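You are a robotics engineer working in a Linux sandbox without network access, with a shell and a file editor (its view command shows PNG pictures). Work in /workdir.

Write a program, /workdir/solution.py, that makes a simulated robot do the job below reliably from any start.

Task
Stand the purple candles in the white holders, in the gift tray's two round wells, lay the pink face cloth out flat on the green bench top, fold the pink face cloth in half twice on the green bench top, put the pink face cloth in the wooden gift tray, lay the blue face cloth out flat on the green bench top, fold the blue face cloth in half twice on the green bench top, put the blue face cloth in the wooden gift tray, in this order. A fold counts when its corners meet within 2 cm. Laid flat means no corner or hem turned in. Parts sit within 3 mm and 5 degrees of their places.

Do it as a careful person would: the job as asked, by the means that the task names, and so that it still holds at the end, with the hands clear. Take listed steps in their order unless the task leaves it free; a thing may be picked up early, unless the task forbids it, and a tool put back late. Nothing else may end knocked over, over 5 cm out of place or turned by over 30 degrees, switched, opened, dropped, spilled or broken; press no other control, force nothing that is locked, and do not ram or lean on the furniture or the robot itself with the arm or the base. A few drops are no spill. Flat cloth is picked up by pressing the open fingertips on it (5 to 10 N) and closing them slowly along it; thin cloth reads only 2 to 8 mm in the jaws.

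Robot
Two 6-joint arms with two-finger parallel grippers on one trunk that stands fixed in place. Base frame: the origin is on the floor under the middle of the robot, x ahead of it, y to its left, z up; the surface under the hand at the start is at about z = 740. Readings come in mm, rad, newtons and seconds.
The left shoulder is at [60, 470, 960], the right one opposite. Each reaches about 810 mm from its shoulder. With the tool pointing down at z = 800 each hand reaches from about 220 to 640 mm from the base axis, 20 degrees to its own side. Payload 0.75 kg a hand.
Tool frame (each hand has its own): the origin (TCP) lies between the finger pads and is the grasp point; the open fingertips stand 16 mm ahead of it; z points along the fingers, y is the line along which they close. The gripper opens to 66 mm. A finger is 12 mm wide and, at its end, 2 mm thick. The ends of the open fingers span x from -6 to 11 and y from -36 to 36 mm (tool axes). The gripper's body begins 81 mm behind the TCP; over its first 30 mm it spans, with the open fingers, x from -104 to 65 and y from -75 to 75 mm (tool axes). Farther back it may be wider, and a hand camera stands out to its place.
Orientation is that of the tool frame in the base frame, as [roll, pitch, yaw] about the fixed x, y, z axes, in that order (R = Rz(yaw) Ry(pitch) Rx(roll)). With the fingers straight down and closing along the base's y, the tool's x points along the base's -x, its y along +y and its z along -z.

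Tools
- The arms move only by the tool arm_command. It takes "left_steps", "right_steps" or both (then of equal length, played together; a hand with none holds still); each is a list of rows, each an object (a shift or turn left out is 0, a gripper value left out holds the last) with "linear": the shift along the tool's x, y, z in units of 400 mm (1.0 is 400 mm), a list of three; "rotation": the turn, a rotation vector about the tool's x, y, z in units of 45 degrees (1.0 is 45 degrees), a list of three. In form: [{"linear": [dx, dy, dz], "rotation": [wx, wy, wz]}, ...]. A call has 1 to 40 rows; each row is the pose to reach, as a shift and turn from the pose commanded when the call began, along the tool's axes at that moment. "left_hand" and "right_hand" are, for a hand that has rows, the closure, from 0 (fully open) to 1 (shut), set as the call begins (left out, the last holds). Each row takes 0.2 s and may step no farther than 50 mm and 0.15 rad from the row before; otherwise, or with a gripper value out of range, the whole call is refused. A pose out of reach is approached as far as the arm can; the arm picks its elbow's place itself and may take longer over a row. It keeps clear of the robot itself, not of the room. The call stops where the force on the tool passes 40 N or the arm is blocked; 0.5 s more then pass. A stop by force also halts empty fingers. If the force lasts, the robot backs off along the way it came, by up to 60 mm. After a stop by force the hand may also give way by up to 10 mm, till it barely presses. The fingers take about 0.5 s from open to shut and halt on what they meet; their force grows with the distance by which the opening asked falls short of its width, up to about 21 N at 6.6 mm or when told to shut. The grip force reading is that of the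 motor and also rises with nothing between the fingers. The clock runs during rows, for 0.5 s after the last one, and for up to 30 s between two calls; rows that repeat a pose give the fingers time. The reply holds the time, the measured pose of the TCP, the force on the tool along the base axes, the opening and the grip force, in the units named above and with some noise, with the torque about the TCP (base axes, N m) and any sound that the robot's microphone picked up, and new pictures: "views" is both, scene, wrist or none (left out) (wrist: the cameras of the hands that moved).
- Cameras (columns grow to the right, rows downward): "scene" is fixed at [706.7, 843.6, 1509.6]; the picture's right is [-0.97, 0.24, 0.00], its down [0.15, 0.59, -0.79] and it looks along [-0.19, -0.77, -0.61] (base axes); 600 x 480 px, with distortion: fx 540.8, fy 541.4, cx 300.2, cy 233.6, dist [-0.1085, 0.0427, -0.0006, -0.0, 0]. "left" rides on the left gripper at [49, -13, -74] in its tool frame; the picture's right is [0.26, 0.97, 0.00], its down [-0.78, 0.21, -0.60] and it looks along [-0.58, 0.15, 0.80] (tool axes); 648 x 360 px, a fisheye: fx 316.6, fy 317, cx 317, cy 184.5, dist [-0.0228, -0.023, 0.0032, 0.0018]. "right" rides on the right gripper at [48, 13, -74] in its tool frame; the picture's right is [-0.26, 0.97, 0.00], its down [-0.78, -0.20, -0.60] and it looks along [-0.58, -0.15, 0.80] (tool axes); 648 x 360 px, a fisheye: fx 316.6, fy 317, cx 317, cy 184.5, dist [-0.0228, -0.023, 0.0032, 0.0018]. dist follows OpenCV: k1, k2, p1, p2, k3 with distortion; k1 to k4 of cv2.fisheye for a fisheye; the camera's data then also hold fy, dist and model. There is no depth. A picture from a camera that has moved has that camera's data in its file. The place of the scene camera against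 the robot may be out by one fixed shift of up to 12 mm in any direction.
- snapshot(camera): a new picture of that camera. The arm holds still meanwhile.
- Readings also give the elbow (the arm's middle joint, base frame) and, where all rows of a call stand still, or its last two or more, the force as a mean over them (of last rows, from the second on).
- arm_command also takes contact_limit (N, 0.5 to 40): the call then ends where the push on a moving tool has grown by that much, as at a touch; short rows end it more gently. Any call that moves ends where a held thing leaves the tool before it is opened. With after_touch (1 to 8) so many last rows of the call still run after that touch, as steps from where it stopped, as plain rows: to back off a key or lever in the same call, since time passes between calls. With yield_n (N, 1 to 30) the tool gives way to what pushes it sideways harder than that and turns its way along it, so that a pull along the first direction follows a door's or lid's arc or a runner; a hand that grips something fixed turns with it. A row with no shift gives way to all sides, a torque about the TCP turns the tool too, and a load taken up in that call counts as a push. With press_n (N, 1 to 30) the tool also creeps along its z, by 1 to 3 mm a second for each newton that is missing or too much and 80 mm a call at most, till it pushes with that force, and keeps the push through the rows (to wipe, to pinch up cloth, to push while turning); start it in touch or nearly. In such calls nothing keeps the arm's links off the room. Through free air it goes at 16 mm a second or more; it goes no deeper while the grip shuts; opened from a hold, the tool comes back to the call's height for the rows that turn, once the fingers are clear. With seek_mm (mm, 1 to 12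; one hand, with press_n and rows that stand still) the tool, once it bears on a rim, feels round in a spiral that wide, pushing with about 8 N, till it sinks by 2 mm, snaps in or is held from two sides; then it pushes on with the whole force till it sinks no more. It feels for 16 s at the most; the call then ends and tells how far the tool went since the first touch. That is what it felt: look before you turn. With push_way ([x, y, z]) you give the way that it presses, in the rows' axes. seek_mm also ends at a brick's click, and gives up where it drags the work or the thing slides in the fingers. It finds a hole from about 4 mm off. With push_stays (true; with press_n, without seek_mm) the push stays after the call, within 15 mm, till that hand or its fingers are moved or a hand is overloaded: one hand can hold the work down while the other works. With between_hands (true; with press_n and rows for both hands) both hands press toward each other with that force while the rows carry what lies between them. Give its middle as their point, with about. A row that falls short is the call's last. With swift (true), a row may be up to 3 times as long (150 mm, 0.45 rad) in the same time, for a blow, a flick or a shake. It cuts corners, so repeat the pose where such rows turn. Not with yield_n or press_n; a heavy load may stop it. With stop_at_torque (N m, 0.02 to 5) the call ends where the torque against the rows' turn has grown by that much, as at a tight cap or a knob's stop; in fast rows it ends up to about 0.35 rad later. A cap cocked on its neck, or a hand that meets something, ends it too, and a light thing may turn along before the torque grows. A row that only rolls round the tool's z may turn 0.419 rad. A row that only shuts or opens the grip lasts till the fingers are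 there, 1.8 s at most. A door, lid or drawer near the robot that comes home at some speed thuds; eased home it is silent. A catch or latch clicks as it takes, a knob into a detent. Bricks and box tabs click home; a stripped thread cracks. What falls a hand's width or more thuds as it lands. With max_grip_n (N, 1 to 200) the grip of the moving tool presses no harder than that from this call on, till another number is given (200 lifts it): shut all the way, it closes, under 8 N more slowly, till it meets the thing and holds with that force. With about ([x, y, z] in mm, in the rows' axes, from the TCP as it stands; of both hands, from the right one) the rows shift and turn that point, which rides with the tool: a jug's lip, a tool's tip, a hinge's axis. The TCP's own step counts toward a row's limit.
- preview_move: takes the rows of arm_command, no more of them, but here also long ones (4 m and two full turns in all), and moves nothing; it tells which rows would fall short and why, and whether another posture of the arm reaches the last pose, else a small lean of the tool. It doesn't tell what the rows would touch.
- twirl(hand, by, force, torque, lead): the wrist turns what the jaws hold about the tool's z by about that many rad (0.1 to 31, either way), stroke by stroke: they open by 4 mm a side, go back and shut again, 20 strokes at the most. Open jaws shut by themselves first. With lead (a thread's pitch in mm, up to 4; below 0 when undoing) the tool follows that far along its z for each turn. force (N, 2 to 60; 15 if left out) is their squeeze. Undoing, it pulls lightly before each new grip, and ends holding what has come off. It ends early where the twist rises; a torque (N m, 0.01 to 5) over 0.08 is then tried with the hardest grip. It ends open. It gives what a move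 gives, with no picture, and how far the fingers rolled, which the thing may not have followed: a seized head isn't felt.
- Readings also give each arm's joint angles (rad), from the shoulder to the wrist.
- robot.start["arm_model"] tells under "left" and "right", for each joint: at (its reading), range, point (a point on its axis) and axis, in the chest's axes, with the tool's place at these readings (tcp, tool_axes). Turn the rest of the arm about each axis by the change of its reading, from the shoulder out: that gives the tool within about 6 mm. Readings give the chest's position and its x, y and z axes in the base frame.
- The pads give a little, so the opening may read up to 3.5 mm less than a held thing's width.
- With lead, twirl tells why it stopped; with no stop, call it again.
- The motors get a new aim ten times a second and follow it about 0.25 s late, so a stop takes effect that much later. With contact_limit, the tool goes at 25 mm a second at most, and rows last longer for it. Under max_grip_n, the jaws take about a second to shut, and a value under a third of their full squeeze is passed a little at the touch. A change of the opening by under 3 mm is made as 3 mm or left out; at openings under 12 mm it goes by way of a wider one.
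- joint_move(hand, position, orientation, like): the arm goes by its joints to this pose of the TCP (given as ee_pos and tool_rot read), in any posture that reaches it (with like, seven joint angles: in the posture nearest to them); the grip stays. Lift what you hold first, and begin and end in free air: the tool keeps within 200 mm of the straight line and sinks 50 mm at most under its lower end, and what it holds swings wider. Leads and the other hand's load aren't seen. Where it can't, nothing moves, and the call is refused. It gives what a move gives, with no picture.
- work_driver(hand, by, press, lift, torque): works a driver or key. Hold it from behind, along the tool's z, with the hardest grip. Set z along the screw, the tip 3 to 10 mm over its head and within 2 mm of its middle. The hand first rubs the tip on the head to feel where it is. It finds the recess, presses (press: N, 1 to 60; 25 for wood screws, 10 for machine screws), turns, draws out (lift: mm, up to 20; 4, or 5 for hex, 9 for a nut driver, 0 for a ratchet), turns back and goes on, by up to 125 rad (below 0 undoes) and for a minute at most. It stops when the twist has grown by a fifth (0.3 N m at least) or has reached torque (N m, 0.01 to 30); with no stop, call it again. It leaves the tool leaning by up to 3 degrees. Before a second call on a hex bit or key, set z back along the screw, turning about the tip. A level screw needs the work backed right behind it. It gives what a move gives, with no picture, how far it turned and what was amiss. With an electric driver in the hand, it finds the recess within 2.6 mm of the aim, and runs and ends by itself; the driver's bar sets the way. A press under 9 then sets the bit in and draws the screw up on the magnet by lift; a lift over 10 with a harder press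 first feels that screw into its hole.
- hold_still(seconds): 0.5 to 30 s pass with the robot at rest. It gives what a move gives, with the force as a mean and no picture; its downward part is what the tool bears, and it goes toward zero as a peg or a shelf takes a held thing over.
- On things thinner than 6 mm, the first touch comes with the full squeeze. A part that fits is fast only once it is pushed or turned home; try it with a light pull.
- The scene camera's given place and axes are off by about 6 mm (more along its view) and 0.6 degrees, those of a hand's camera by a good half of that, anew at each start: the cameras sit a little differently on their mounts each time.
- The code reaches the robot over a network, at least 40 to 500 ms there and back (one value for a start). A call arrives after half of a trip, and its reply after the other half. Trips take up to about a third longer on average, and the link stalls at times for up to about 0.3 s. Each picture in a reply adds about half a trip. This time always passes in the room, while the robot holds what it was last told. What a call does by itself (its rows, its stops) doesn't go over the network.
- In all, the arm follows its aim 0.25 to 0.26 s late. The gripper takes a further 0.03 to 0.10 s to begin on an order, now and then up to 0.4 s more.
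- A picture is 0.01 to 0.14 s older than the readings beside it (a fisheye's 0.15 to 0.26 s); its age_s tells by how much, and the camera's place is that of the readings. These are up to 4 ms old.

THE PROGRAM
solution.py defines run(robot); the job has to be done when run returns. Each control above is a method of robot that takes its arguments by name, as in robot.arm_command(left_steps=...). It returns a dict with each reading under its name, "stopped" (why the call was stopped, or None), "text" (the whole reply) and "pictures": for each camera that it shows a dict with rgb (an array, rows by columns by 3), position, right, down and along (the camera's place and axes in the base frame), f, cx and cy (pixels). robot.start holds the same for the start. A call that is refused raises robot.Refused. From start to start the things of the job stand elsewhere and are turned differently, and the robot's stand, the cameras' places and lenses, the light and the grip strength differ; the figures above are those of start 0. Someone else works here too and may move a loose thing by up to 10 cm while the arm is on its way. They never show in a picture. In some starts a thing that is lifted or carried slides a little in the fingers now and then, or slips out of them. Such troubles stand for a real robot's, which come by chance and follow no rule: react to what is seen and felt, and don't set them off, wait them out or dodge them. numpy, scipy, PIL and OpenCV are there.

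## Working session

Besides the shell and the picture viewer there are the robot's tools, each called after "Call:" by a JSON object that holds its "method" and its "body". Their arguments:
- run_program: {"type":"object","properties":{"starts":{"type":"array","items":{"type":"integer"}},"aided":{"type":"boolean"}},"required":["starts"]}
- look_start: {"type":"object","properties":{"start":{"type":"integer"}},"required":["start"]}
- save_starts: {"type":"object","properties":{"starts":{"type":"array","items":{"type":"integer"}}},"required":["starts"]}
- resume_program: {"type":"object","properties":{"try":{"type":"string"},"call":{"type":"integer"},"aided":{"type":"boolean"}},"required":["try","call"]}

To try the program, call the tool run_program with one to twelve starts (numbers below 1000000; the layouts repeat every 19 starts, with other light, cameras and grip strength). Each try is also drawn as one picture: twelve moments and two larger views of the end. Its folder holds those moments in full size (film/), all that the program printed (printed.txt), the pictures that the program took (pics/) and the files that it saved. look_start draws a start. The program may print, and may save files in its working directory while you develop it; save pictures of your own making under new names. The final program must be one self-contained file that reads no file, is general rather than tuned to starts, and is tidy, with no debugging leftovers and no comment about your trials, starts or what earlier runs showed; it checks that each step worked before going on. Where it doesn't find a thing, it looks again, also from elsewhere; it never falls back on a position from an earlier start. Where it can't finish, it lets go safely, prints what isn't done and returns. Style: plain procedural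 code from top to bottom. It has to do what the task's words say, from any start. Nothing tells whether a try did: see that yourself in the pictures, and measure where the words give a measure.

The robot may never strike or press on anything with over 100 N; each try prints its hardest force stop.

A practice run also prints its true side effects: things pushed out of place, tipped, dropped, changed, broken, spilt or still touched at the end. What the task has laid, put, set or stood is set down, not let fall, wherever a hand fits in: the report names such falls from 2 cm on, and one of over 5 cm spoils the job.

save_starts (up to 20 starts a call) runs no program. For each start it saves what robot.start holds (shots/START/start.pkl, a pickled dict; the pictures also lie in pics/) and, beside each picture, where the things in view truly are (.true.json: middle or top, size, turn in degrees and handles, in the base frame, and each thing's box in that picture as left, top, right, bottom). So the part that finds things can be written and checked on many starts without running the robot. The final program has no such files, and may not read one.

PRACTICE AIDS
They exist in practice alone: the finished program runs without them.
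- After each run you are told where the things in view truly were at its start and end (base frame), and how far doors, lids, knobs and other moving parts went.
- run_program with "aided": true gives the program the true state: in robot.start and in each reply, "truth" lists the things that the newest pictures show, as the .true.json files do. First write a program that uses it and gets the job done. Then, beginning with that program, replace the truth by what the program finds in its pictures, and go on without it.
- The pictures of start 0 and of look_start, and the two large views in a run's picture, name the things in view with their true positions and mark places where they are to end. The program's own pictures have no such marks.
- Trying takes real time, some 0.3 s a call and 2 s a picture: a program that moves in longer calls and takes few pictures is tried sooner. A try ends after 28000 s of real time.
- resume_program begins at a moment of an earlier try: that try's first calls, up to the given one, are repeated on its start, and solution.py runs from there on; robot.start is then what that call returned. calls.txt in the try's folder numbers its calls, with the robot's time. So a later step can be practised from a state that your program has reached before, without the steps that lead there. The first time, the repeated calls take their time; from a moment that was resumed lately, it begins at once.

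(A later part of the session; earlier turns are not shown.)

Call:
{"method": "run_program", "body": {"starts": [0,1,2,3,4,5,6,7,8,9], "aided": true}}

```text
start 0: the program ran to its end; ended at 249 s after 139 calls; force stops 0; side effects: none; picture: runs/043_start0/film.png
truly, at the start (base frame, mm): white votive holder middle [331.0, 32.0, 764.0], turned -83.0 degrees; purple votive candle middle [387.0, 139.0, 774.0], turned 161.0 degrees; white votive holder middle [456.0, -109.0, 764.0], turned 68.0 degrees; purple votive candle middle [367.0, -56.0, 774.0], turned 115.0 degrees; pink face cloth middle [356.0, 273.0, 757.0], its own corners [[355.0, 360.0, 743.0], [314.0, 243.0, 743.0], [354.0, 227.0, 757.0], [446.0, 385.0, 743.0]], 44% lying open; green bench top top [599.0, -5.0, 740.0], turned -90.0 degrees; wooden gift tray top [526.0, -290.0, 745.0], turned -90.0 degrees; blue face cloth middle [626.0, 234.0, 768.0], its own corners [[625.0, 303.0, 743.0], [617.0, 196.0, 744.0], [596.0, 134.0, 743.0], [679.0, 230.0, 754.0]], 20% lying open; wooden gift tray middle [494.0, -290.0, 757.0], turned -90.0 degrees; lantern knob middle [359.0, 490.0, 754.0], turned 90.0 degrees; cream pillar candle middle [359.0, 565.0, 778.0], turned -90.0 degrees; lantern roof middle [519.0, 555.0, 776.0], turned -90.0 degrees
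truly, at the end (base frame, mm): white votive holder middle [332.0, -247.0, 769.0], turned 68.0 degrees; purple votive candle middle [332.0, -246.0, 785.0], turned 85.0 degrees; white votive holder middle [331.0, -332.0, 769.0], turned 24.0 degrees; purple votive candle middle [332.0, -332.0, 785.0], turned 15.0 degrees; pink face cloth middle [356.0, 273.0, 757.0], its own corners [[355.0, 360.0, 743.0], [314.0, 243.0, 743.0], [354.0, 227.0, 757.0], [446.0, 385.0, 743.0]], 44% lying open; green bench top top [599.0, -5.0, 740.0], turned -90.0 degrees; wooden gift tray top [528.0, -289.0, 745.0], turned -90.0 degrees; blue face cloth middle [626.0, 234.0, 768.0], its own corners [[625.0, 303.0, 743.0], [617.0, 196.0, 744.0], [596.0, 134.0, 743.0], [679.0, 230.0, 754.0]], 20% lying open; wooden gift tray middle [496.0, -289.0, 757.0], turned -90.0 degrees; lantern knob middle [359.0, 490.0, 754.0], turned 90.0 degrees; red t-shirt middle [505.0, -638.0, 771.0], its own corners (two of the hem, then the upper outer ends) [[434.0, -640.0, 741.0], [496.0, -639.0, 742.0], [534.0, -734.0, 741.0], [447.0, -558.0, 746.0]], the middle of its top edge [588.0, -636.0, 743.0], 19% lying open; cream pillar candle middle [359.0, 565.0, 778.0], turned -90.0 degrees
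{('holder', 1): 'floor', ('candle', 0): 'floor'}
candles done
real 373 s

start 1: the program ran to its end; ended at 260 s after 153 calls; force stops 0; side effects: none; picture: runs/043_start1/film.png
truly, at the start (base frame, mm): white votive holder middle [304.0, 125.0, 764.0], turned 178.0 degrees; purple votive candle middle [358.0, -108.0, 774.0], turned 140.0 degrees; white votive holder middle [469.0, -126.0, 764.0], turned -1.0 degrees; purple votive candle middle [313.0, -25.0, 774.0], turned -24.0 degrees; pink face cloth middle [372.0, 292.0, 758.0], its own corners [[366.0, 367.0, 743.0], [330.0, 258.0, 743.0], [375.0, 246.0, 754.0], [463.0, 382.0, 743.0]], 40% lying open; green bench top top [599.0, -5.0, 740.0], turned -90.0 degrees; wooden gift tray top [526.0, -290.0, 745.0], turned -90.0 degrees; blue face cloth middle [604.0, 311.0, 766.0], its own corners [[610.0, 375.0, 743.0], [606.0, 272.0, 743.0], [566.0, 199.0, 747.0], [657.0, 304.0, 768.0]], 25% lying open; lantern knob middle [359.0, 490.0, 754.0], turned 90.0 degrees; cream pillar candle middle [359.0, 565.0, 778.0], turned -90.0 degrees; lantern roof middle [519.0, 555.0, 776.0], turned -90.0 degrees; wooden gift tray middle [494.0, -290.0, 757.0], turned -90.0 degrees
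truly, at the end (base frame, mm): white votive holder middle [338.0, -244.0, 769.0], turned 83.0 degrees; purple votive candle middle [339.0, -328.0, 785.0], turned 89.0 degrees; white votive holder middle [338.0, -328.0, 769.0], turned -43.0 degrees; purple votive candle middle [328.0, -240.0, 816.0], turned -166.0 degrees; pink face cloth middle [372.0, 292.0, 758.0], its own corners [[366.0, 367.0, 743.0], [330.0, 258.0, 743.0], [375.0, 246.0, 754.0], [463.0, 382.0, 743.0]], 40% lying open; green bench top top [599.0, -5.0, 740.0], turned -90.0 degrees; wooden gift tray top [534.0, -287.0, 745.0], turned -90.0 degrees; blue face cloth middle [604.0, 311.0, 766.0], its own corners [[610.0, 375.0, 743.0], [606.0, 272.0, 743.0], [566.0, 199.0, 747.0], [657.0, 304.0, 768.0]], 25% lying open; wooden gift tray middle [502.0, -287.0, 757.0], turned -90.0 degrees; lantern knob middle [359.0, 490.0, 754.0], turned 90.0 degrees; red t-shirt middle [505.0, -638.0, 771.0], its own corners (two of the hem, then the upper outer ends) [[434.0, -640.0, 741.0], [496.0, -639.0, 742.0], [534.0, -734.0, 741.0], [447.0, -558.0, 746.0]], the middle of its top edge [588.0, -636.0, 743.0], 19% lying open; cream pillar candle middle [359.0, 565.0, 778.0], turned -90.0 degrees
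{('holder', 1): 'block', ('candle', 1): 'in'}
candles done
real 394 s

start 2: the program ran to its end; ended at 135 s after 54 calls; force stops 0; side effects: none; picture: runs/043_start2/film.png
truly, at the start (base frame, mm): white votive holder middle [308.0, 42.0, 764.0], turned 18.0 degrees; purple votive candle middle [405.0, 85.0, 774.0], turned -106.0 degrees; white votive holder middle [488.0, 143.0, 764.0], turned 86.0 degrees; purple votive candle middle [314.0, 142.0, 774.0], turned -60.0 degrees; pink face cloth middle [415.0, 354.0, 757.0], its own corners [[428.0, 440.0, 743.0], [383.0, 326.0, 743.0], [424.0, 343.0, 773.0], [509.0, 442.0, 743.0]], 39% lying open; green bench top top [599.0, 95.0, 740.0], turned -90.0 degrees; wooden gift tray top [526.0, -190.0, 745.0], turned -90.0 degrees; blue face cloth middle [601.0, 400.0, 767.0], its own corners [[591.0, 471.0, 743.0], [598.0, 367.0, 743.0], [560.0, 294.0, 743.0], [654.0, 396.0, 772.0]], 20% lying open; wooden gift tray middle [494.0, -190.0, 757.0], turned -90.0 degrees
truly, at the end (base frame, mm): white votive holder middle [331.0, -233.0, 769.0], turned -104.0 degrees; purple votive candle middle [404.0, 85.0, 774.0], turned -107.0 degrees; white votive holder middle [468.0, 74.0, 765.0], turned -31.0 degrees; purple votive candle middle [314.0, 142.0, 774.0], turned -60.0 degrees; pink face cloth middle [415.0, 354.0, 757.0], its own corners [[428.0, 440.0, 743.0], [383.0, 326.0, 743.0], [424.0, 343.0, 773.0], [509.0, 442.0, 743.0]], 39% lying open; green bench top top [599.0, 95.0, 740.0], turned -90.0 degrees; wooden gift tray top [526.0, -190.0, 745.0], turned -90.0 degrees; blue face cloth middle [601.0, 400.0, 767.0], its own corners [[591.0, 471.0, 743.0], [598.0,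 367.0, 743.0], [560.0, 294.0, 743.0], [654.0, 396.0, 772.0]], 20% lying open; wooden gift tray middle [494.0, -190.0, 757.0], turned -90.0 degrees
{('holder', 1): 'floor', ('candle', 0): 'floor'}
gave up a holder is nowhere to be seen
real 189 s

start 3: the program ran to its end; ended at 207 s after 83 calls; force stops 0; side effects: spa cup on the floor; picture: runs/043_start3/film.png
truly, at the start (base frame, mm): white votive holder middle [339.0, 60.0, 764.0], turned 62.0 degrees; purple votive candle middle [422.0, -150.0, 774.0], turned -112.0 degrees; white votive holder middle [489.0, 62.0, 764.0], turned 76.0 degrees; purple votive candle middle [436.0, 134.0, 774.0], turned 22.0 degrees; pink face cloth middle [345.0, 267.0, 757.0], its own corners [[334.0, 362.0, 743.0], [309.0, 246.0, 743.0], [345.0, 257.0, 759.0], [432.0, 378.0, 743.0]], 43% lying open; green bench top top [599.0, -5.0, 740.0], turned -90.0 degrees; wooden gift tray top [526.0, -290.0, 745.0], turned -90.0 degrees; blue face cloth middle [621.0, 227.0, 767.0], its own corners [[623.0, 297.0, 743.0], [612.0, 195.0, 745.0], [578.0, 123.0, 743.0], [673.0, 228.0, 748.0]], 20% lying open; wooden gift tray middle [494.0, -290.0, 757.0], turned -90.0 degrees
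truly, at the end (base frame, mm): purple votive candle middle [422.0, -150.0, 774.0], turned -112.0 degrees; white votive holder middle [330.0, -333.0, 769.0], turned 25.0 degrees; purple votive candle middle [436.0, 134.0, 774.0], turned 22.0 degrees; pink face cloth middle [345.0, 267.0, 757.0], its own corners [[334.0, 362.0, 743.0], [309.0, 246.0, 743.0], [345.0, 257.0, 759.0], [432.0, 378.0, 743.0]], 43% lying open; green bench top top [599.0, -5.0, 740.0], turned -90.0 degrees; wooden gift tray top [526.0, -290.0, 745.0], turned -90.0 degrees; blue face cloth middle [621.0, 227.0, 767.0], its own corners [[623.0, 297.0, 743.0], [612.0, 195.0, 745.0], [578.0, 123.0, 743.0], [673.0, 228.0, 748.0]], 20% lying open; lantern knob middle [359.0, 490.0, 754.0], turned 90.0 degrees; wooden gift tray middle [494.0, -290.0, 757.0], turned -90.0 degrees; cream pillar candle middle [359.0, 565.0, 778.0], turned -90.0 degrees
{('holder', 1): 'floor', ('candle', 1): 'floor'}
gave up a holder is nowhere to be seen
real 273 s

start 4: the program ran to its end; ended at 240 s after 136 calls; force stops 0; side effects: none; picture: runs/043_start4/film.png
truly, at the start (base frame, mm): white votive holder middle [529.0, 68.0, 764.0], turned 55.0 degrees; purple votive candle middle [318.0, 16.0, 774.0], turned 157.0 degrees; white votive holder middle [398.0, 24.0, 764.0], turned 4.0 degrees; purple votive candle middle [416.0, 100.0, 774.0], turned -147.0 degrees; pink face cloth middle [383.0, 331.0, 757.0], its own corners [[393.0, 430.0, 743.0], [345.0, 317.0, 743.0], [405.0, 319.0, 754.0], [492.0, 414.0, 743.0]], 43% lying open; green bench top top [599.0, 95.0, 740.0], turned -90.0 degrees; wooden gift tray top [526.0, -190.0, 745.0], turned -90.0 degrees; blue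 face cloth middle [620.0, 393.0, 767.0], its own corners [[615.0, 468.0, 743.0], [615.0, 367.0, 744.0], [583.0, 284.0, 743.0], [678.0, 379.0, 767.0]], 20% lying open; wooden gift tray middle [494.0, -190.0, 757.0], turned -90.0 degrees; lantern knob middle [359.0, 590.0, 754.0], turned 90.0 degrees; cream pillar candle middle [359.0, 665.0, 778.0], turned -90.0 degrees; lantern roof middle [519.0, 655.0, 776.0], turned -90.0 degrees
truly, at the end (base frame, mm): white votive holder middle [329.0, -147.0, 769.0], turned -13.0 degrees; purple votive candle middle [329.0, -233.0, 785.0], turned 98.0 degrees; white votive holder middle [330.0, -232.0, 769.0], turned -52.0 degrees; purple votive candle middle [330.0, -148.0, 785.0], turned 145.0 degrees; pink face cloth middle [383.0, 331.0, 757.0], its own corners [[393.0, 430.0, 743.0], [345.0, 317.0, 743.0], [405.0, 319.0, 754.0], [492.0, 414.0, 743.0]], 43% lying open; green bench top top [599.0, 95.0, 740.0], turned -90.0 degrees; wooden gift tray top [526.0, -190.0, 745.0], turned -90.0 degrees; blue face cloth middle [620.0, 393.0, 767.0], its own corners [[615.0, 468.0, 743.0], [615.0, 367.0, 744.0], [583.0, 284.0, 743.0], [678.0, 379.0, 767.0]], 20% lying open; wooden gift tray middle [494.0, -190.0, 757.0], turned -90.0 degrees; red t-shirt middle [505.0, -538.0, 771.0], its own corners (two of the hem, then the upper outer ends) [[434.0, -540.0, 741.0], [496.0, -539.0, 742.0], [534.0, -634.0, 741.0], [447.0, -458.0, 746.0]], the middle of its top edge [588.0, -536.0, 743.0], 19% lying open
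{('holder', 0): 'refuse', ('candle', 0): 'in'}
candles done
real 345 s

start 5: the program ran to its end; ended at 216 s after 118 calls; force stops 0; side effects: none; picture: runs/043_start5/film.png
truly, at the start (base frame, mm): white votive holder middle [306.0, 31.0, 764.0], turned 41.0 degrees; purple votive candle middle [371.0, 124.0, 774.0], turned -75.0 degrees; white votive holder middle [413.0, -148.0, 764.0], turned 163.0 degrees; purple votive candle middle [307.0, 127.0, 774.0], turned 167.0 degrees; pink face cloth middle [385.0, 288.0, 757.0], its own corners [[363.0, 370.0, 743.0], [357.0, 247.0, 742.0], [399.0, 262.0, 782.0], [455.0, 393.0, 743.0]], 43% lying open; green bench top top [599.0, -5.0, 740.0], turned -90.0 degrees; wooden gift tray top [526.0, -290.0, 745.0], turned -90.0 degrees; blue face cloth middle [623.0, 292.0, 767.0], its own corners [[606.0, 364.0, 745.0], [620.0, 266.0, 744.0], [599.0, 188.0, 743.0], [684.0, 288.0, 747.0]], 20% lying open; wooden gift tray middle [494.0, -290.0, 757.0], turned -90.0 degrees; lantern knob middle [359.0, 490.0, 754.0], turned 90.0 degrees; cream pillar candle middle [359.0, 565.0, 778.0], turned -90.0 degrees
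truly, at the end (base frame, mm): white votive holder middle [329.0, -249.0, 769.0], turned -23.0 degrees; purple votive candle middle [330.0, -331.0, 785.0], turned -144.0 degrees; white votive holder middle [330.0, -332.0, 769.0], turned 108.0 degrees; purple votive candle middle [329.0, -250.0, 785.0], turned 101.0 degrees; pink face cloth middle [385.0, 288.0, 757.0], its own corners [[363.0, 370.0, 743.0], [357.0, 247.0, 742.0], [399.0, 262.0, 782.0], [455.0, 393.0, 743.0]], 43% lying open; green bench top top [599.0, -5.0, 740.0], turned -90.0 degrees; wooden gift tray top [526.0, -290.0, 745.0], turned -90.0 degrees; blue face cloth middle [623.0, 292.0, 767.0], its own corners [[606.0, 364.0, 745.0], [620.0, 266.0, 744.0], [599.0, 188.0, 743.0], [684.0, 288.0, 747.0]], 20% lying open; wooden gift tray middle [494.0, -290.0, 757.0], turned -90.0 degrees; lantern knob middle [359.0, 490.0, 754.0], turned 90.0 degrees; cream pillar candle middle [359.0, 565.0, 778.0], turned -90.0 degrees; red t-shirt middle [505.0, -638.0, 771.0], its own corners (two of the hem, then the upper outer ends) [[434.0, -640.0, 741.0], [496.0, -639.0, 742.0], [534.0, -734.0, 741.0], [447.0, -558.0, 746.0]], the middle of its top edge [588.0, -636.0, 743.0], 19% lying open
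{('holder', 0): 'refuse', ('candle', 1): 'in'}
candles done
real 320 s

start 6: the program ran to its end; ended at 254 s after 141 calls; force stops 0; side effects: none; picture: runs/043_start6/film.png
truly, at the start (base frame, mm): white votive holder middle [437.0, -86.0, 764.0], turned 133.0 degrees; purple votive candle middle [475.0, 43.0, 774.0], turned -122.0 degrees; white votive holder middle [300.0, -119.0, 764.0], turned -122.0 degrees; purple votive candle middle [409.0, -4.0, 774.0], turned -14.0 degrees; pink face cloth middle [402.0, 279.0, 756.0], its own corners [[417.0, 354.0, 743.0], [367.0, 256.0, 742.0], [465.0, 254.0, 749.0], [499.0, 381.0, 743.0]], 43% lying open; green bench top top [599.0, -5.0, 740.0], turned -90.0 degrees; wooden gift tray top [526.0, -290.0, 745.0], turned -90.0 degrees; blue face cloth middle [629.0, 264.0, 766.0], its own corners [[597.0, 332.0, 743.0], [643.0, 240.0, 744.0], [656.0, 153.0, 746.0], [682.0, 261.0, 794.0]], 21% lying open; wooden gift tray middle [494.0, -290.0, 757.0], turned -90.0 degrees
truly, at the end (base frame, mm): white votive holder middle [330.0, -332.0, 769.0], turned 88.0 degrees; purple votive candle middle [330.0, -249.0, 785.0], turned -169.0 degrees; white votive holder middle [330.0, -249.0, 769.0], turned 128.0 degrees; purple votive candle middle [330.0, -332.0, 785.0], turned -69.0 degrees; pink face cloth middle [402.0, 279.0, 756.0], its own corners [[417.0, 354.0, 743.0], [367.0, 256.0, 742.0], [465.0, 254.0, 749.0], [499.0, 381.0, 743.0]], 43% lying open; green bench top top [599.0, -5.0, 740.0], turned -90.0 degrees; wooden gift tray top [526.0, -290.0, 745.0], turned -90.0 degrees; blue face cloth middle [629.0, 264.0, 766.0], its own corners [[597.0, 332.0, 743.0],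 [643.0, 240.0, 744.0], [656.0, 153.0, 746.0], [682.0, 261.0, 794.0]], 21% lying open; wooden gift tray middle [494.0, -290.0, 757.0], turned -90.0 degrees; lantern knob middle [359.0, 490.0, 754.0], turned 90.0 degrees; cream pillar candle middle [359.0, 565.0, 778.0], turned -90.0 degrees; red t-shirt middle [505.0, -638.0, 771.0], its own corners (two of the hem, then the upper outer ends) [[434.0, -640.0, 741.0], [496.0, -639.0, 742.0], [534.0, -734.0, 741.0], [447.0, -558.0, 746.0]], the middle of its top edge [588.0, -636.0, 743.0], 19% lying open
{('holder', 1): 'floor', ('candle', 1): 'floor'}
candles done
real 368 s

start 7: the program ran to its end; ended at 222 s after 123 calls; force stops 0; side effects: none; picture: runs/043_start7/film.png
truly, at the start (base frame, mm): white votive holder middle [493.0, -34.0, 764.0], turned -106.0 degrees; purple votive candle middle [366.0, 35.0, 774.0], turned 170.0 degrees; white votive holder middle [429.0, -115.0, 764.0], turned 17.0 degrees; purple votive candle middle [355.0, -38.0, 774.0], turned -47.0 degrees; pink face cloth middle [356.0, 275.0, 758.0], its own corners [[360.0, 367.0, 743.0], [318.0, 262.0, 746.0], [381.0, 261.0, 773.0], [443.0, 375.0, 743.0]], 41% lying open; green bench top top [599.0, -5.0, 740.0], turned -90.0 degrees; wooden gift tray top [526.0, -290.0, 745.0], turned -90.0 degrees; blue face cloth middle [557.0, 210.0, 760.0], its own corners [[585.0, 278.0, 744.0], [563.0, 182.0, 744.0], [497.0, 119.0, 743.0], [487.0, 204.0, 760.0]], 29% lying open; wooden gift tray middle [494.0, -290.0, 757.0], turned -90.0 degrees; lantern knob middle [359.0, 490.0, 754.0], turned 90.0 degrees
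truly, at the end (base frame, mm): white votive holder middle [329.0, -249.0, 769.0], turned -152.0 degrees; purple votive candle middle [329.0, -248.0, 785.0], turned 108.0 degrees; white votive holder middle [329.0, -331.0, 769.0], turned -22.0 degrees; purple votive candle middle [329.0, -332.0, 785.0], turned -97.0 degrees; pink face cloth middle [356.0, 275.0, 758.0], its own corners [[360.0, 367.0, 743.0], [318.0, 262.0, 746.0], [381.0, 261.0, 773.0], [443.0, 375.0, 743.0]], 41% lying open; green bench top top [599.0, -5.0, 740.0], turned -90.0 degrees; wooden gift tray top [526.0, -290.0, 745.0], turned -90.0 degrees; blue face cloth middle [557.0, 210.0, 760.0], its own corners [[585.0, 278.0, 744.0], [563.0, 182.0, 744.0], [497.0, 119.0, 743.0], [487.0, 204.0, 760.0]], 29% lying open; wooden gift tray middle [494.0, -290.0, 757.0], turned -90.0 degrees; lantern knob middle [359.0, 490.0, 754.0], turned 90.0 degrees; cream pillar candle middle [359.0, 565.0, 778.0], turned -90.0 degrees
{('holder', 0): 'refuse', ('candle', 1): 'in'}
candles done
real 331 s

start 8: the program ran to its end; ended at 279 s after 156 calls; force stops 0; side effects: none; picture: runs/043_start8/film.png
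truly, at the start (base frame, mm): white votive holder middle [508.0, 120.0, 764.0], turned 3.0 degrees; purple votive candle middle [339.0, -38.0, 774.0], turned 49.0 degrees; white votive holder middle [412.0, 111.0, 764.0], turned 64.0 degrees; purple votive candle middle [297.0, 133.0, 774.0], turned -159.0 degrees; pink face cloth middle [376.0, 382.0, 756.0], its own corners [[361.0, 460.0, 743.0], [344.0, 351.0, 743.0], [393.0, 391.0, 750.0], [450.0, 504.0, 743.0]], 44% lying open; green bench top top [599.0, 95.0, 740.0], turned -90.0 degrees; wooden gift tray top [526.0, -190.0, 745.0], turned -90.0 degrees; blue face cloth middle [640.0, 322.0, 763.0], its own corners [[615.0, 389.0, 743.0], [658.0, 297.0, 742.0], [671.0, 209.0, 747.0], [691.0, 340.0, 778.0]], 25% lying open; wooden gift tray middle [494.0, -190.0, 757.0], turned -90.0 degrees; lantern knob middle [359.0, 590.0, 754.0], turned 90.0 degrees
truly, at the end (base frame, mm): white votive holder middle [330.0, -231.0, 769.0], turned -66.0 degrees; purple votive candle middle [330.0, -231.0, 785.0], turned -8.0 degrees; white votive holder middle [330.0, -147.0, 769.0], turned -13.0 degrees; purple votive candle middle [331.0, -147.0, 785.0], turned 133.0 degrees; pink face cloth middle [376.0, 382.0, 756.0], its own corners [[361.0, 460.0, 743.0], [344.0, 351.0, 743.0], [393.0, 391.0, 750.0], [450.0, 504.0, 743.0]], 44% lying open; green bench top top [599.0, 95.0, 740.0], turned -90.0 degrees; wooden gift tray top [526.0, -190.0, 745.0], turned -90.0 degrees; blue face cloth middle [640.0, 322.0, 763.0], its own corners [[615.0, 389.0, 743.0], [658.0, 297.0, 742.0], [671.0, 209.0, 747.0], [691.0, 340.0, 778.0]], 25% lying open; wooden gift tray middle [494.0, -190.0, 757.0], turned -90.0 degrees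; red t-shirt middle [505.0, -538.0, 771.0], its own corners (two of the hem, then the upper outer ends) [[435.0, -539.0, 741.0], [496.0, -539.0, 742.0], [534.0, -634.0, 741.0], [447.0, -458.0, 746.0]], the middle of its top edge [588.0, -536.0, 743.0], 19% lying open
{('holder', 1): 'block', ('candle', 1): 'refuse'}
candles done
real 416 s

start 9: the program ran to its end; ended at 252 s after 137 calls; force stops 0; side effects: none; picture: runs/043_start9/film.png
truly, at the start (base frame, mm): white votive holder middle [455.0, 72.0, 764.0], turned -135.0 degrees; purple votive candle middle [401.0, 185.0, 774.0], turned 7.0 degrees; white votive holder middle [320.0, -53.0, 764.0], turned 85.0 degrees; purple votive candle middle [331.0, 159.0, 774.0], turned -97.0 degrees; pink face cloth middle [344.0, 350.0, 757.0], its own corners [[336.0, 443.0, 743.0], [309.0, 329.0, 743.0], [357.0, 350.0, 753.0], [433.0, 457.0, 743.0]], 41% lying open; green bench top top [599.0, 95.0, 740.0], turned -90.0 degrees; wooden gift tray top [526.0, -190.0, 745.0], turned -90.0 degrees; blue face cloth middle [536.0, 380.0, 767.0], its own corners [[522.0, 455.0, 743.0], [535.0, 355.0, 744.0], [508.0, 274.0, 743.0], [596.0, 365.0, 771.0]], 21% lying open; wooden gift tray middle [494.0, -190.0, 757.0], turned -90.0 degrees; lantern knob middle [359.0, 590.0, 754.0], turned 90.0 degrees; lantern roof middle [519.0, 655.0, 776.0], turned -90.0 degrees; cream pillar candle middle [359.0, 665.0, 778.0], turned -90.0 degrees
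truly, at the end (base frame, mm): white votive holder middle [330.0, -147.0, 769.0], turned 141.0 degrees; purple votive candle middle [331.0, -147.0, 785.0], turned -74.0 degrees; white votive holder middle [330.0, -232.0, 769.0], turned 26.0 degrees; purple votive candle middle [329.0, -231.0, 785.0], turned -179.0 degrees; pink face cloth middle [344.0, 350.0, 757.0], its own corners [[336.0, 443.0, 743.0], [309.0, 329.0, 743.0], [357.0, 350.0, 753.0], [433.0, 457.0, 743.0]], 41% lying open; green bench top top [599.0, 95.0, 740.0], turned -90.0 degrees; wooden gift tray top [526.0, -190.0, 745.0], turned -90.0 degrees; blue face cloth middle [536.0, 380.0, 767.0], its own corners [[522.0, 455.0, 743.0], [535.0, 355.0, 744.0], [508.0, 274.0, 743.0], [596.0, 365.0, 771.0]], 21% lying open; wooden gift tray middle [494.0, -190.0, 757.0], turned -90.0 degrees; red t-shirt middle [505.0, -538.0, 771.0], its own corners (two of the hem, then the upper outer ends) [[434.0, -540.0, 741.0], [496.0, -539.0, 742.0], [534.0, -634.0, 741.0], [447.0, -458.0, 746.0]], the middle of its top edge [588.0, -536.0, 743.0], 19% lying open
{('holder', 1): 'block', ('candle', 0): 'in'}
candles done
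real 364 s
```

```bash
cd /workdir; for s in 2 3; do echo == $s; grep -v "quiet sight\|foot \[" runs/043_start$s/dbg.txt | sed -n '5,200p' | cut -c1-190; done; echo == 1; tail -22 runs/043_start1/dbg.txt | cut -c1-190
```

```text
== 2
[7 19s] calibrated [-0.7 -0.2  0.  -0.   1.4 -0.9  1.3] [-2.7  0.1  0.1] [-0.6  0.1 -0.   0.1  1.1 -2.4 -0.8] [-7.9 -1.3  0.1 23.7 12.8 -0. ] cost 17.7
[8 23s] tray [183, 183] [ 496.1 -191.6   -0. ]
[8 23s] quiet holder [311.4  45.3] 0.8780647
[8 23s] quiet holder [495.4 145.3] 0.8690563
[8 23s] quiet candle [319.4 145.3] 0.85371727
[8 23s] quiet candle [409.4  87.3] 0.8455627
[8 23s] parts scene [('holder', array([311.4,  45.3])), ('holder', array([495.4, 145.3])), ('candle', array([319.4, 145.3])), ('candle', array([409.4,  87.3]))]
[8 23s] stand holder 0 right [311.4  45.3] 2.12 0.00
[10 29s] quiet holder [308.4  45.3] 0.96877086
[10 29s] pick right holder expected [311.4  45.3] seen [308.4  45.3] [307.9  44.7 789. ]
[14 34s] held holder 56 1 [ 2.6  0.6 -6.3] [-0.9 -0.2] top [309.5  43.5 805.5] [0.3 1.3]
[17 42s] held holder 61 1 [ 4.8  0.  -5.6] [-1.1 -0.6] top [ 327.6 -233.5  826.6] [ 0.4 -0.2]
[18 44s] held holder 59 1 [ 5.   0.2 -5.9] [-1.3 -0.5] top [ 330.7 -230.8  820.9] [-0.3  0. ]
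[20 47s] held holder 52 1 [ 4.7  0.1 -6.2] [-1.7 -2.1] top [ 330.1 -231.9  804.8] [ 0.5 -1.6]
[20 47s] in [-1.   1.4 -7.1]
[21 48s] down [  1.2   1.1 -16.8]
[23 52s] seated holder 50 [-1.7 -1.2 -0. ] [1.7 1.  0.1]
[24 56s] tray [154, 155] [ 496.1 -192.    -0. ]
[24 56s] quiet holder [495.4 145.3] 0.86744404
[24 56s] quiet candle [319.4 147.3] 0.8576452
[24 56s] quiet candle [409.4  87.3] 0.8470172
[24 56s] parts scene [('holder', array([495.4, 145.3])), ('candle', array([319.4, 147.3])), ('candle', array([409.4,  87.3]))]
[24 56s] stand holder 1 left [495.4 145.3] -0.64 0.25
[26 62s] quiet holder [491.4 144.3] 0.9774634
[26 62s] pick left holder expected [495.4 145.3] seen [491.4 144.3] [490.9 144.4 790.3]
[30 67s] held holder 37 1 [-3.4  0.8 -9.1] [-14.4  -0. ] top [488.1 144.6 806.9] [ 0.9 -1.1]
[31 70s] STOPPED stopped in row 3 (left hand): the held thing left the tool; the commanded pose is now the measured one
[35 79s] tray [156, 156] [ 496.1 -191.9   -0. ]
[35 79s] quiet candle [409.4  87.3] 0.8587543
[35 79s] quiet candle [319.4 147.3] 0.85516125
[35 79s] parts scene [('candle', array([409.4,  87.3])), ('candle', array([319.4, 147.3]))]
[37 85s] quiet holder [397.4 495.3] 0.52241325
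[37 85s] quiet candle [313.4 141.3] 0.8953695
[37 85s] quiet candle [403.4  83.3] 0.8755831
[37 85s] parts left [('candle', array([409.4,  87.3])), ('candle', array([319.4, 147.3])), ('holder', array([397.4, 495.3])), ('candle', array([313.4, 141.3])), ('candle', array([403.4,  83.
[37 85s] stand holder 1 left [397.4 495.3] -0.73 0.25
[40 93s] tray [153, 155] [ 496.1 -192.    -0. ]
[40 93s] quiet candle [409.4  87.3] 0.85982406
[40 93s] quiet candle [319.4 147.3] 0.8536377
[40 93s] parts scene [('candle', array([409.4,  87.3])), ('candle', array([319.4, 147.3]))]
[42 100s] quiet holder [397.4 495.3] 0.52729213
[42 100s] quiet candle [313.4 139.3] 0.8793228
[42 100s] quiet candle [403.4  81.3] 0.85268205
[42 100s] parts left [('candle', array([409.4,  87.3])), ('candle', array([319.4, 147.3])), ('holder', array([397.4, 495.3])), ('candle', array([313.4, 139.3])), ('candle', array([403.4,  81
[42 100s] stand holder 1 left [397.4 495.3] -0.73 0.25
[45 108s] tray [156, 155] [ 496.1 -191.9   -0. ]
[45 108s] quiet candle [409.4  87.3] 0.8593378
[45 108s] quiet candle [319.4 147.3] 0.8534756
[45 108s] parts scene [('candle', array([409.4,  87.3])), ('candle', array([319.4, 147.3]))]
[47 114s] quiet holder [399.4 495.3] 0.5092966
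[47 114s] quiet candle [315.4 139.3] 0.88480693
[47 114s] quiet candle [405.4  81.3] 0.8495825
[47 114s] parts left [('candle', array([409.4,  87.3])), ('candle', array([319.4, 147.3])), ('holder', array([399.4, 495.3])), ('candle', array([315.4, 139.3])), ('candle', array([405.4,  81
[49 121s] quiet candle [415.4  79.3] 0.4534109
[49 121s] parts left [('candle', array([409.4,  87.3])), ('candle', array([319.4, 147.3])), ('holder', array([399.4, 495.3])), ('candle', array([315.4, 139.3])), ('candle', array([405.4,  81
[51 126s] parts right [('candle', array([409.4,  87.3])), ('candle', array([319.4, 147.3])), ('holder', array([399.4, 495.3])), ('candle', array([315.4, 139.3])), ('candle', array([405.4,  8
[53 134s] parts right [('candle', array([409.4,  87.3])), ('candle', array([319.4, 147.3])), ('holder', array([399.4, 495.3])), ('candle', array([315.4, 139.3])), ('candle', array([405.4,  8
[54 134s] tray [157, 153] [ 496.1 -191.9   -0. ]
[54 134s] quiet candle [409.4  87.3] 0.8587543
[54 134s] quiet candle [319.4 147.3] 0.8534756
[54 134s] parts scene [('candle', array([409.4,  87.3])), ('candle', array([319.4, 147.3]))]
== 3
[7 21s] calibrated [-0.2 -0.2 -0.  -0.   0.8 -0.4 -1.4] [-1.4  1.  -0.1] [-1.2  0.1  0.   0.1  3.6  0.2  1.3] [ 1.5 -1.9  0.1  7.6 14.8 -0. ] cost 9.7
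[8 24s] tray [171, 169] [ 495.1 -289.4    0. ]
[8 24s] quiet holder [491.3  66. ] 0.78410196
[8 24s] quiet holder [341.3  64. ] 0.782202
[8 24s] quiet candle [439.3 140. ] 0.8616004
[8 24s] quiet candle [ 423.3 -146. ] 0.8354842
[8 24s] parts scene [('holder', array([491.3,  66. ])), ('holder', array([341.3,  64. ])), ('candle', array([439.3, 140. ])), ('candle', array([ 423.3, -146. ]))]
[8 24s] stand holder 0 left [341.3  64. ] -0.97 0.25
[10 30s] quiet holder [340.3  61. ] 0.8315706
[10 30s] pick left holder expected [341.3  64. ] seen [340.3  61. ] [339.9  61.3 789.6]
[16 41s] tray [173, 172] [ 495.1 -289.4    0. ]
[16 41s] quiet holder [491.3  66. ] 0.7801655
[16 41s] quiet candle [439.3 140. ] 0.86391926
[16 41s] quiet candle [ 423.3 -146. ] 0.83452046
[16 41s] parts scene [('holder', array([491.3,  66. ])), ('candle', array([439.3, 140. ])), ('candle', array([ 423.3, -146. ]))]
[16 41s] stand holder 0 right [491.3  66. ] 0.89 0.55
[18 48s] quiet holder [484.3  59. ] 0.51457113
[18 48s] pick right holder expected [491.3  66. ] seen [484.3  59. ] [487.6  61.1 784.2]
[23 55s] held holder 46 1 [-11.    1.2  -7.7] [-30.4   0.1] top [484.9  60.3 798.3] [1.  1.2]
[27 61s] STOPPED stopped in row 7 (right hand): the force on the tool changed by as much as was asked; the commanded pose now l
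[30 68s] tray [173, 172] [ 495.1 -289.4    0. ]
[30 68s] quiet holder [437.3 -44. ] 0.7905122
[30 68s] quiet candle [437.3 140. ] 0.8627367
[30 68s] quiet candle [ 425.3 -148. ] 0.8400862
[30 68s] parts scene [('holder', array([437.3, -44. ])), ('candle', array([437.3, 140. ])), ('candle', array([ 425.3, -148. ]))]
[30 68s] stand holder 0 right [437.3 -44. ] 0.85 0.00
[32 74s] quiet holder [434.3 -46. ] 0.95438105
[32 74s] pick right holder expected [437.3 -44. ] seen [434.3 -46. ] [434.9 -46.  785.7]
[36 79s] held holder 64 1 [ 3.6  1.  -9.7] [-0.1 -0.5] top [432.7 -45.8 801.3] [1.3 0.4]
[39 86s] held holder 49 1 [ 2.1 -0.  -9.7] [-0.2 -0.4] top [ 331.4 -332.4  826.3] [0.2 0.4]
[40 88s] held holder 55 1 [ 1.9  0.1 -9.4] [-0.9 -0.4] top [ 330.9 -330.4  821.1] [ 0.8 -0.1]
[42 91s] held holder 55 1 [ 2.1  0.2 -9.7] [-1.3 -1.1] top [ 329.6 -330.6  805.8] [ 0.3 -0.7]
[42 91s] in [-0.8  1.4 -6.1]
[43 92s] down [ -0.5  -0.1 -16.5]
[45 95s] seated holder 50 [-2.3  0.8  0. ] [0.4 0.1 2.7]
[46 99s] tray [140, 141] [ 495.1 -289.2    0. ]
[46 99s] quiet candle [439.3 140. ] 0.86638457
[46 99s] quiet candle [ 423.3 -146. ] 0.83139324
[46 99s] parts scene [('candle', array([439.3, 140. ])), ('candle', array([ 423.3, -146. ]))]
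[48 105s] quiet holder [385.3 412. ] 0.5609312
[48 105s] quiet candle [437.3 136. ] 0.8758476
[48 105s] parts left [('candle', array([439.3, 140. ])), ('candle', array([ 423.3, -146. ])), ('holder', array([385.3, 412. ])), ('candle', array([437.3, 136. ]))]
[48 105s] stand holder 1 left [385.3 412. ] -1.18 0.25
[51 114s] tray [136, 137] [ 495.1 -289.3    0. ]
[51 114s] quiet candle [439.3 140. ] 0.86638457
[51 114s] quiet candle [ 423.3 -146. ] 0.83406305
[51 114s] parts scene [('candle', array([439.3, 140. ])), ('candle', array([ 423.3, -146. ]))]
[53 120s] quiet holder [379.3 412. ] 0.554008
[53 120s] quiet candle [437.3 134. ] 0.8737359
[53 120s] parts left [('candle', array([439.3, 140. ])), ('candle', array([ 423.3, -146. ])), ('holder', array([379.3, 412. ])), ('candle', array([437.3, 134. ]))]
[53 120s] stand holder 1 left [379.3 412. ] -1.18 0.25
[56 128s] tray [135, 139] [ 495.1 -289.3    0. ]
[56 128s] quiet candle [439.3 140. ] 0.86638457
[56 128s] quiet candle [ 423.3 -146. ] 0.83215857
[56 128s] parts scene [('candle', array([439.3, 140. ])), ('candle', array([ 423.3, -146. ]))]
[58 134s] quiet holder [379.3 412. ] 0.5589299
[58 134s] quiet candle [437.3 134. ] 0.88084304
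[58 134s] parts left [('candle', array([439.3, 140. ])), ('candle', array([ 423.3, -146. ])), ('holder', array([379.3, 412. ])), ('candle', array([437.3, 134. ]))]
[60 141s] quiet candle [437.3 136. ] 0.87291056
[60 141s] parts left [('candle', array([439.3, 140. ])), ('candle', array([ 423.3, -146. ])), ('holder', array([379.3, 412. ])), ('candle', array([437.3, 134. ])), ('candle', array([437.3, 1
[62 147s] quiet holder [ 327.3 -244. ] 0.4596079
[62 147s] quiet candle [ 421.3 -148. ] 0.8298034
[62 147s] parts right [('candle', array([439.3, 140. ])), ('candle', array([ 423.3, -146. ])), ('holder', array([379.3, 412. ])), ('candle', array([437.3, 134. ])), ('candle', array([437.3, 
[62 147s] stand holder 1 right [ 327.3 -244. ] 1.50 0.00
[65 154s] tray [143, 147] [ 495.1 -289.1    0. ]
[65 154s] quiet candle [439.3 140. ] 0.86638457
[65 154s] quiet candle [ 423.3 -146. ] 0.83215857
[65 154s] parts scene [('candle', array([439.3, 140. ])), ('candle', array([ 423.3, -146. ]))]
[67 160s] quiet holder [381.3 412. ] 0.54905915
[67 160s] quiet candle [437.3 136. ] 0.8771103
[67 160s] parts left [('candle', array([439.3, 140. ])), ('candle', array([ 423.3, -146. ])), ('holder', array([381.3, 412. ])), ('candle', array([437.3, 136. ]))]
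[69 167s] quiet candle [437.3 136. ] 0.8726954
[69 167s] parts left [('candle', array([439.3, 140. ])), ('candle', array([ 423.3, -146. ])), ('holder', array([381.3, 412. ])), ('candle', array([437.3, 136. ])), ('candle', array([437.3, 1
[71 172s] quiet holder [ 329.3 -242. ] 0.43351278
[71 172s] quiet candle [ 423.3 -146. ] 0.8080187
[71 172s] parts right [('candle', array([439.3, 140. ])), ('candle', array([ 423.3, -146. ])), ('holder', array([381.3, 412. ])), ('candle', array([437.3, 136. ])), ('candle', array([437.3, 
[71 172s] stand holder 1 right [ 329.3 -242. ] 1.30 0.00
[74 180s] tray [136, 138] [ 495.1 -289.2    0. ]
[74 180s] quiet candle [439.3 140. ] 0.8659483
[74 180s] quiet candle [ 423.3 -148. ] 0.8271431
[74 180s] parts scene [('candle', array([439.3, 140. ])), ('candle', array([ 423.3, -148. ]))]
[76 186s] quiet holder [381.3 412. ] 0.5506112
[76 186s] quiet candle [437.3 136. ] 0.8789871
[76 186s] parts left [('candle', array([439.3, 140. ])), ('candle', array([ 423.3, -148. ])), ('holder', array([381.3, 412. ])), ('candle', array([437.3, 136. ]))]
[78 193s] quiet candle [437.3 136. ] 0.8727958
[78 193s] parts left [('candle', array([439.3, 140. ])), ('candle', array([ 423.3, -148. ])), ('holder', array([381.3, 412. ])), ('candle', array([437.3, 136. ])), ('candle', array([437.3, 1
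[80 199s] quiet candle [ 421.3 -148. ] 0.8174308
[80 199s] parts right [('candle', array([439.3, 140. ])), ('candle', array([ 423.3, -148. ])), ('holder', array([381.3, 412. ])), ('candle', array([437.3, 136. ])), ('candle', array([437.3, 
[82 206s] quiet candle [ 425.3 -148. ] 0.6712633
[82 206s] parts right [('candle', array([439.3, 140. ])), ('candle', array([ 423.3, -148. ])), ('holder', array([381.3, 412. ])), ('candle', array([437.3, 136. ])), ('candle', array([437.3, 
[83 206s] tray [140, 141] [ 495.1 -289.3    0. ]
[83 206s] quiet candle [439.3 140. ] 0.86638457
[83 206s] quiet candle [ 423.3 -148. ] 0.8300755
[83 206s] parts scene [('candle', array([439.3, 140. ])), ('candle', array([ 423.3, -148. ]))]
== 1
[132 222s] held candle 11 1 [ 3.6  0.  -5.3] [-0.1 -0. ] top [ 315.1 -256.   846.6] [ 0.5 -3.2]
[135 228s] held candle 11 1 [ 3.6  0.  -5.3] [-0.1 -0. ] top [ 329.2 -248.3  873.4] [0.4 0.7]
[135 228s] quiet sight 61 [-0.1  0.   0.4] [-5.8  1.  -0.2]
[135 228s] mouth [10, 14, 13, 16, 12, 16, 11, 10, 10] [-4.2 -1.1  0. ] foot [ 8.6 -1.  15.7]
[136 230s] held candle 14 1 [ 3.6  0.  -5.3] [-0.1 -0. ] top [ 326.6 -247.   863.7] [0.3 0.8]
[136 230s] quiet sight 69 [-0.1 -0.1  0. ] [ 1.2 -0.2 -0.8]
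[136 230s] mouth [9, 12, 15, 38, 11, 32, 6, 12, 7] [-4.3  0.   0. ] foot [3.9 0.6 9.2]
[137 232s] foot [-0.8  0.3  3.6]
[138 233s] held candle 24 1 [ 3.6  0.  -5.3] [-0.1 -0. ] top [ 321.7 -246.9  849.5] [0.6 2.2]
[138 233s] in [ 0.3  0.7 -7.6]
[139 235s] down [ -1.1   2.2 -35.3]
[141 238s] quiet sight 95 [-0.1  0.2 -0.1] [0.4 0.6 0.6]
[141 238s] seated candle 0.52
[142 239s] quiet sight 111 [-0.1  0.2  0. ] [ 2.3 -0.   0.2]
[142 239s] seated candle 0.53
[142 239s] STRAIGHTEN candle
[144 244s] STOPPED stopped in row 3 (right hand): the force on the tool changed by as much as was asked; the commanded pose now l
[147 248s] quiet sight 67 [ 0.1 -0.5 -0.3] [ 6.6  0.2 -0.2]
[147 248s] seated candle 0.48
[148 250s] quiet sight 99 [ 0.2  0.1 -0.2] [ 1.1  0.  -0.1]
[148 250s] seated candle 0.48
[148 250s] STRAIGHTEN candle
```

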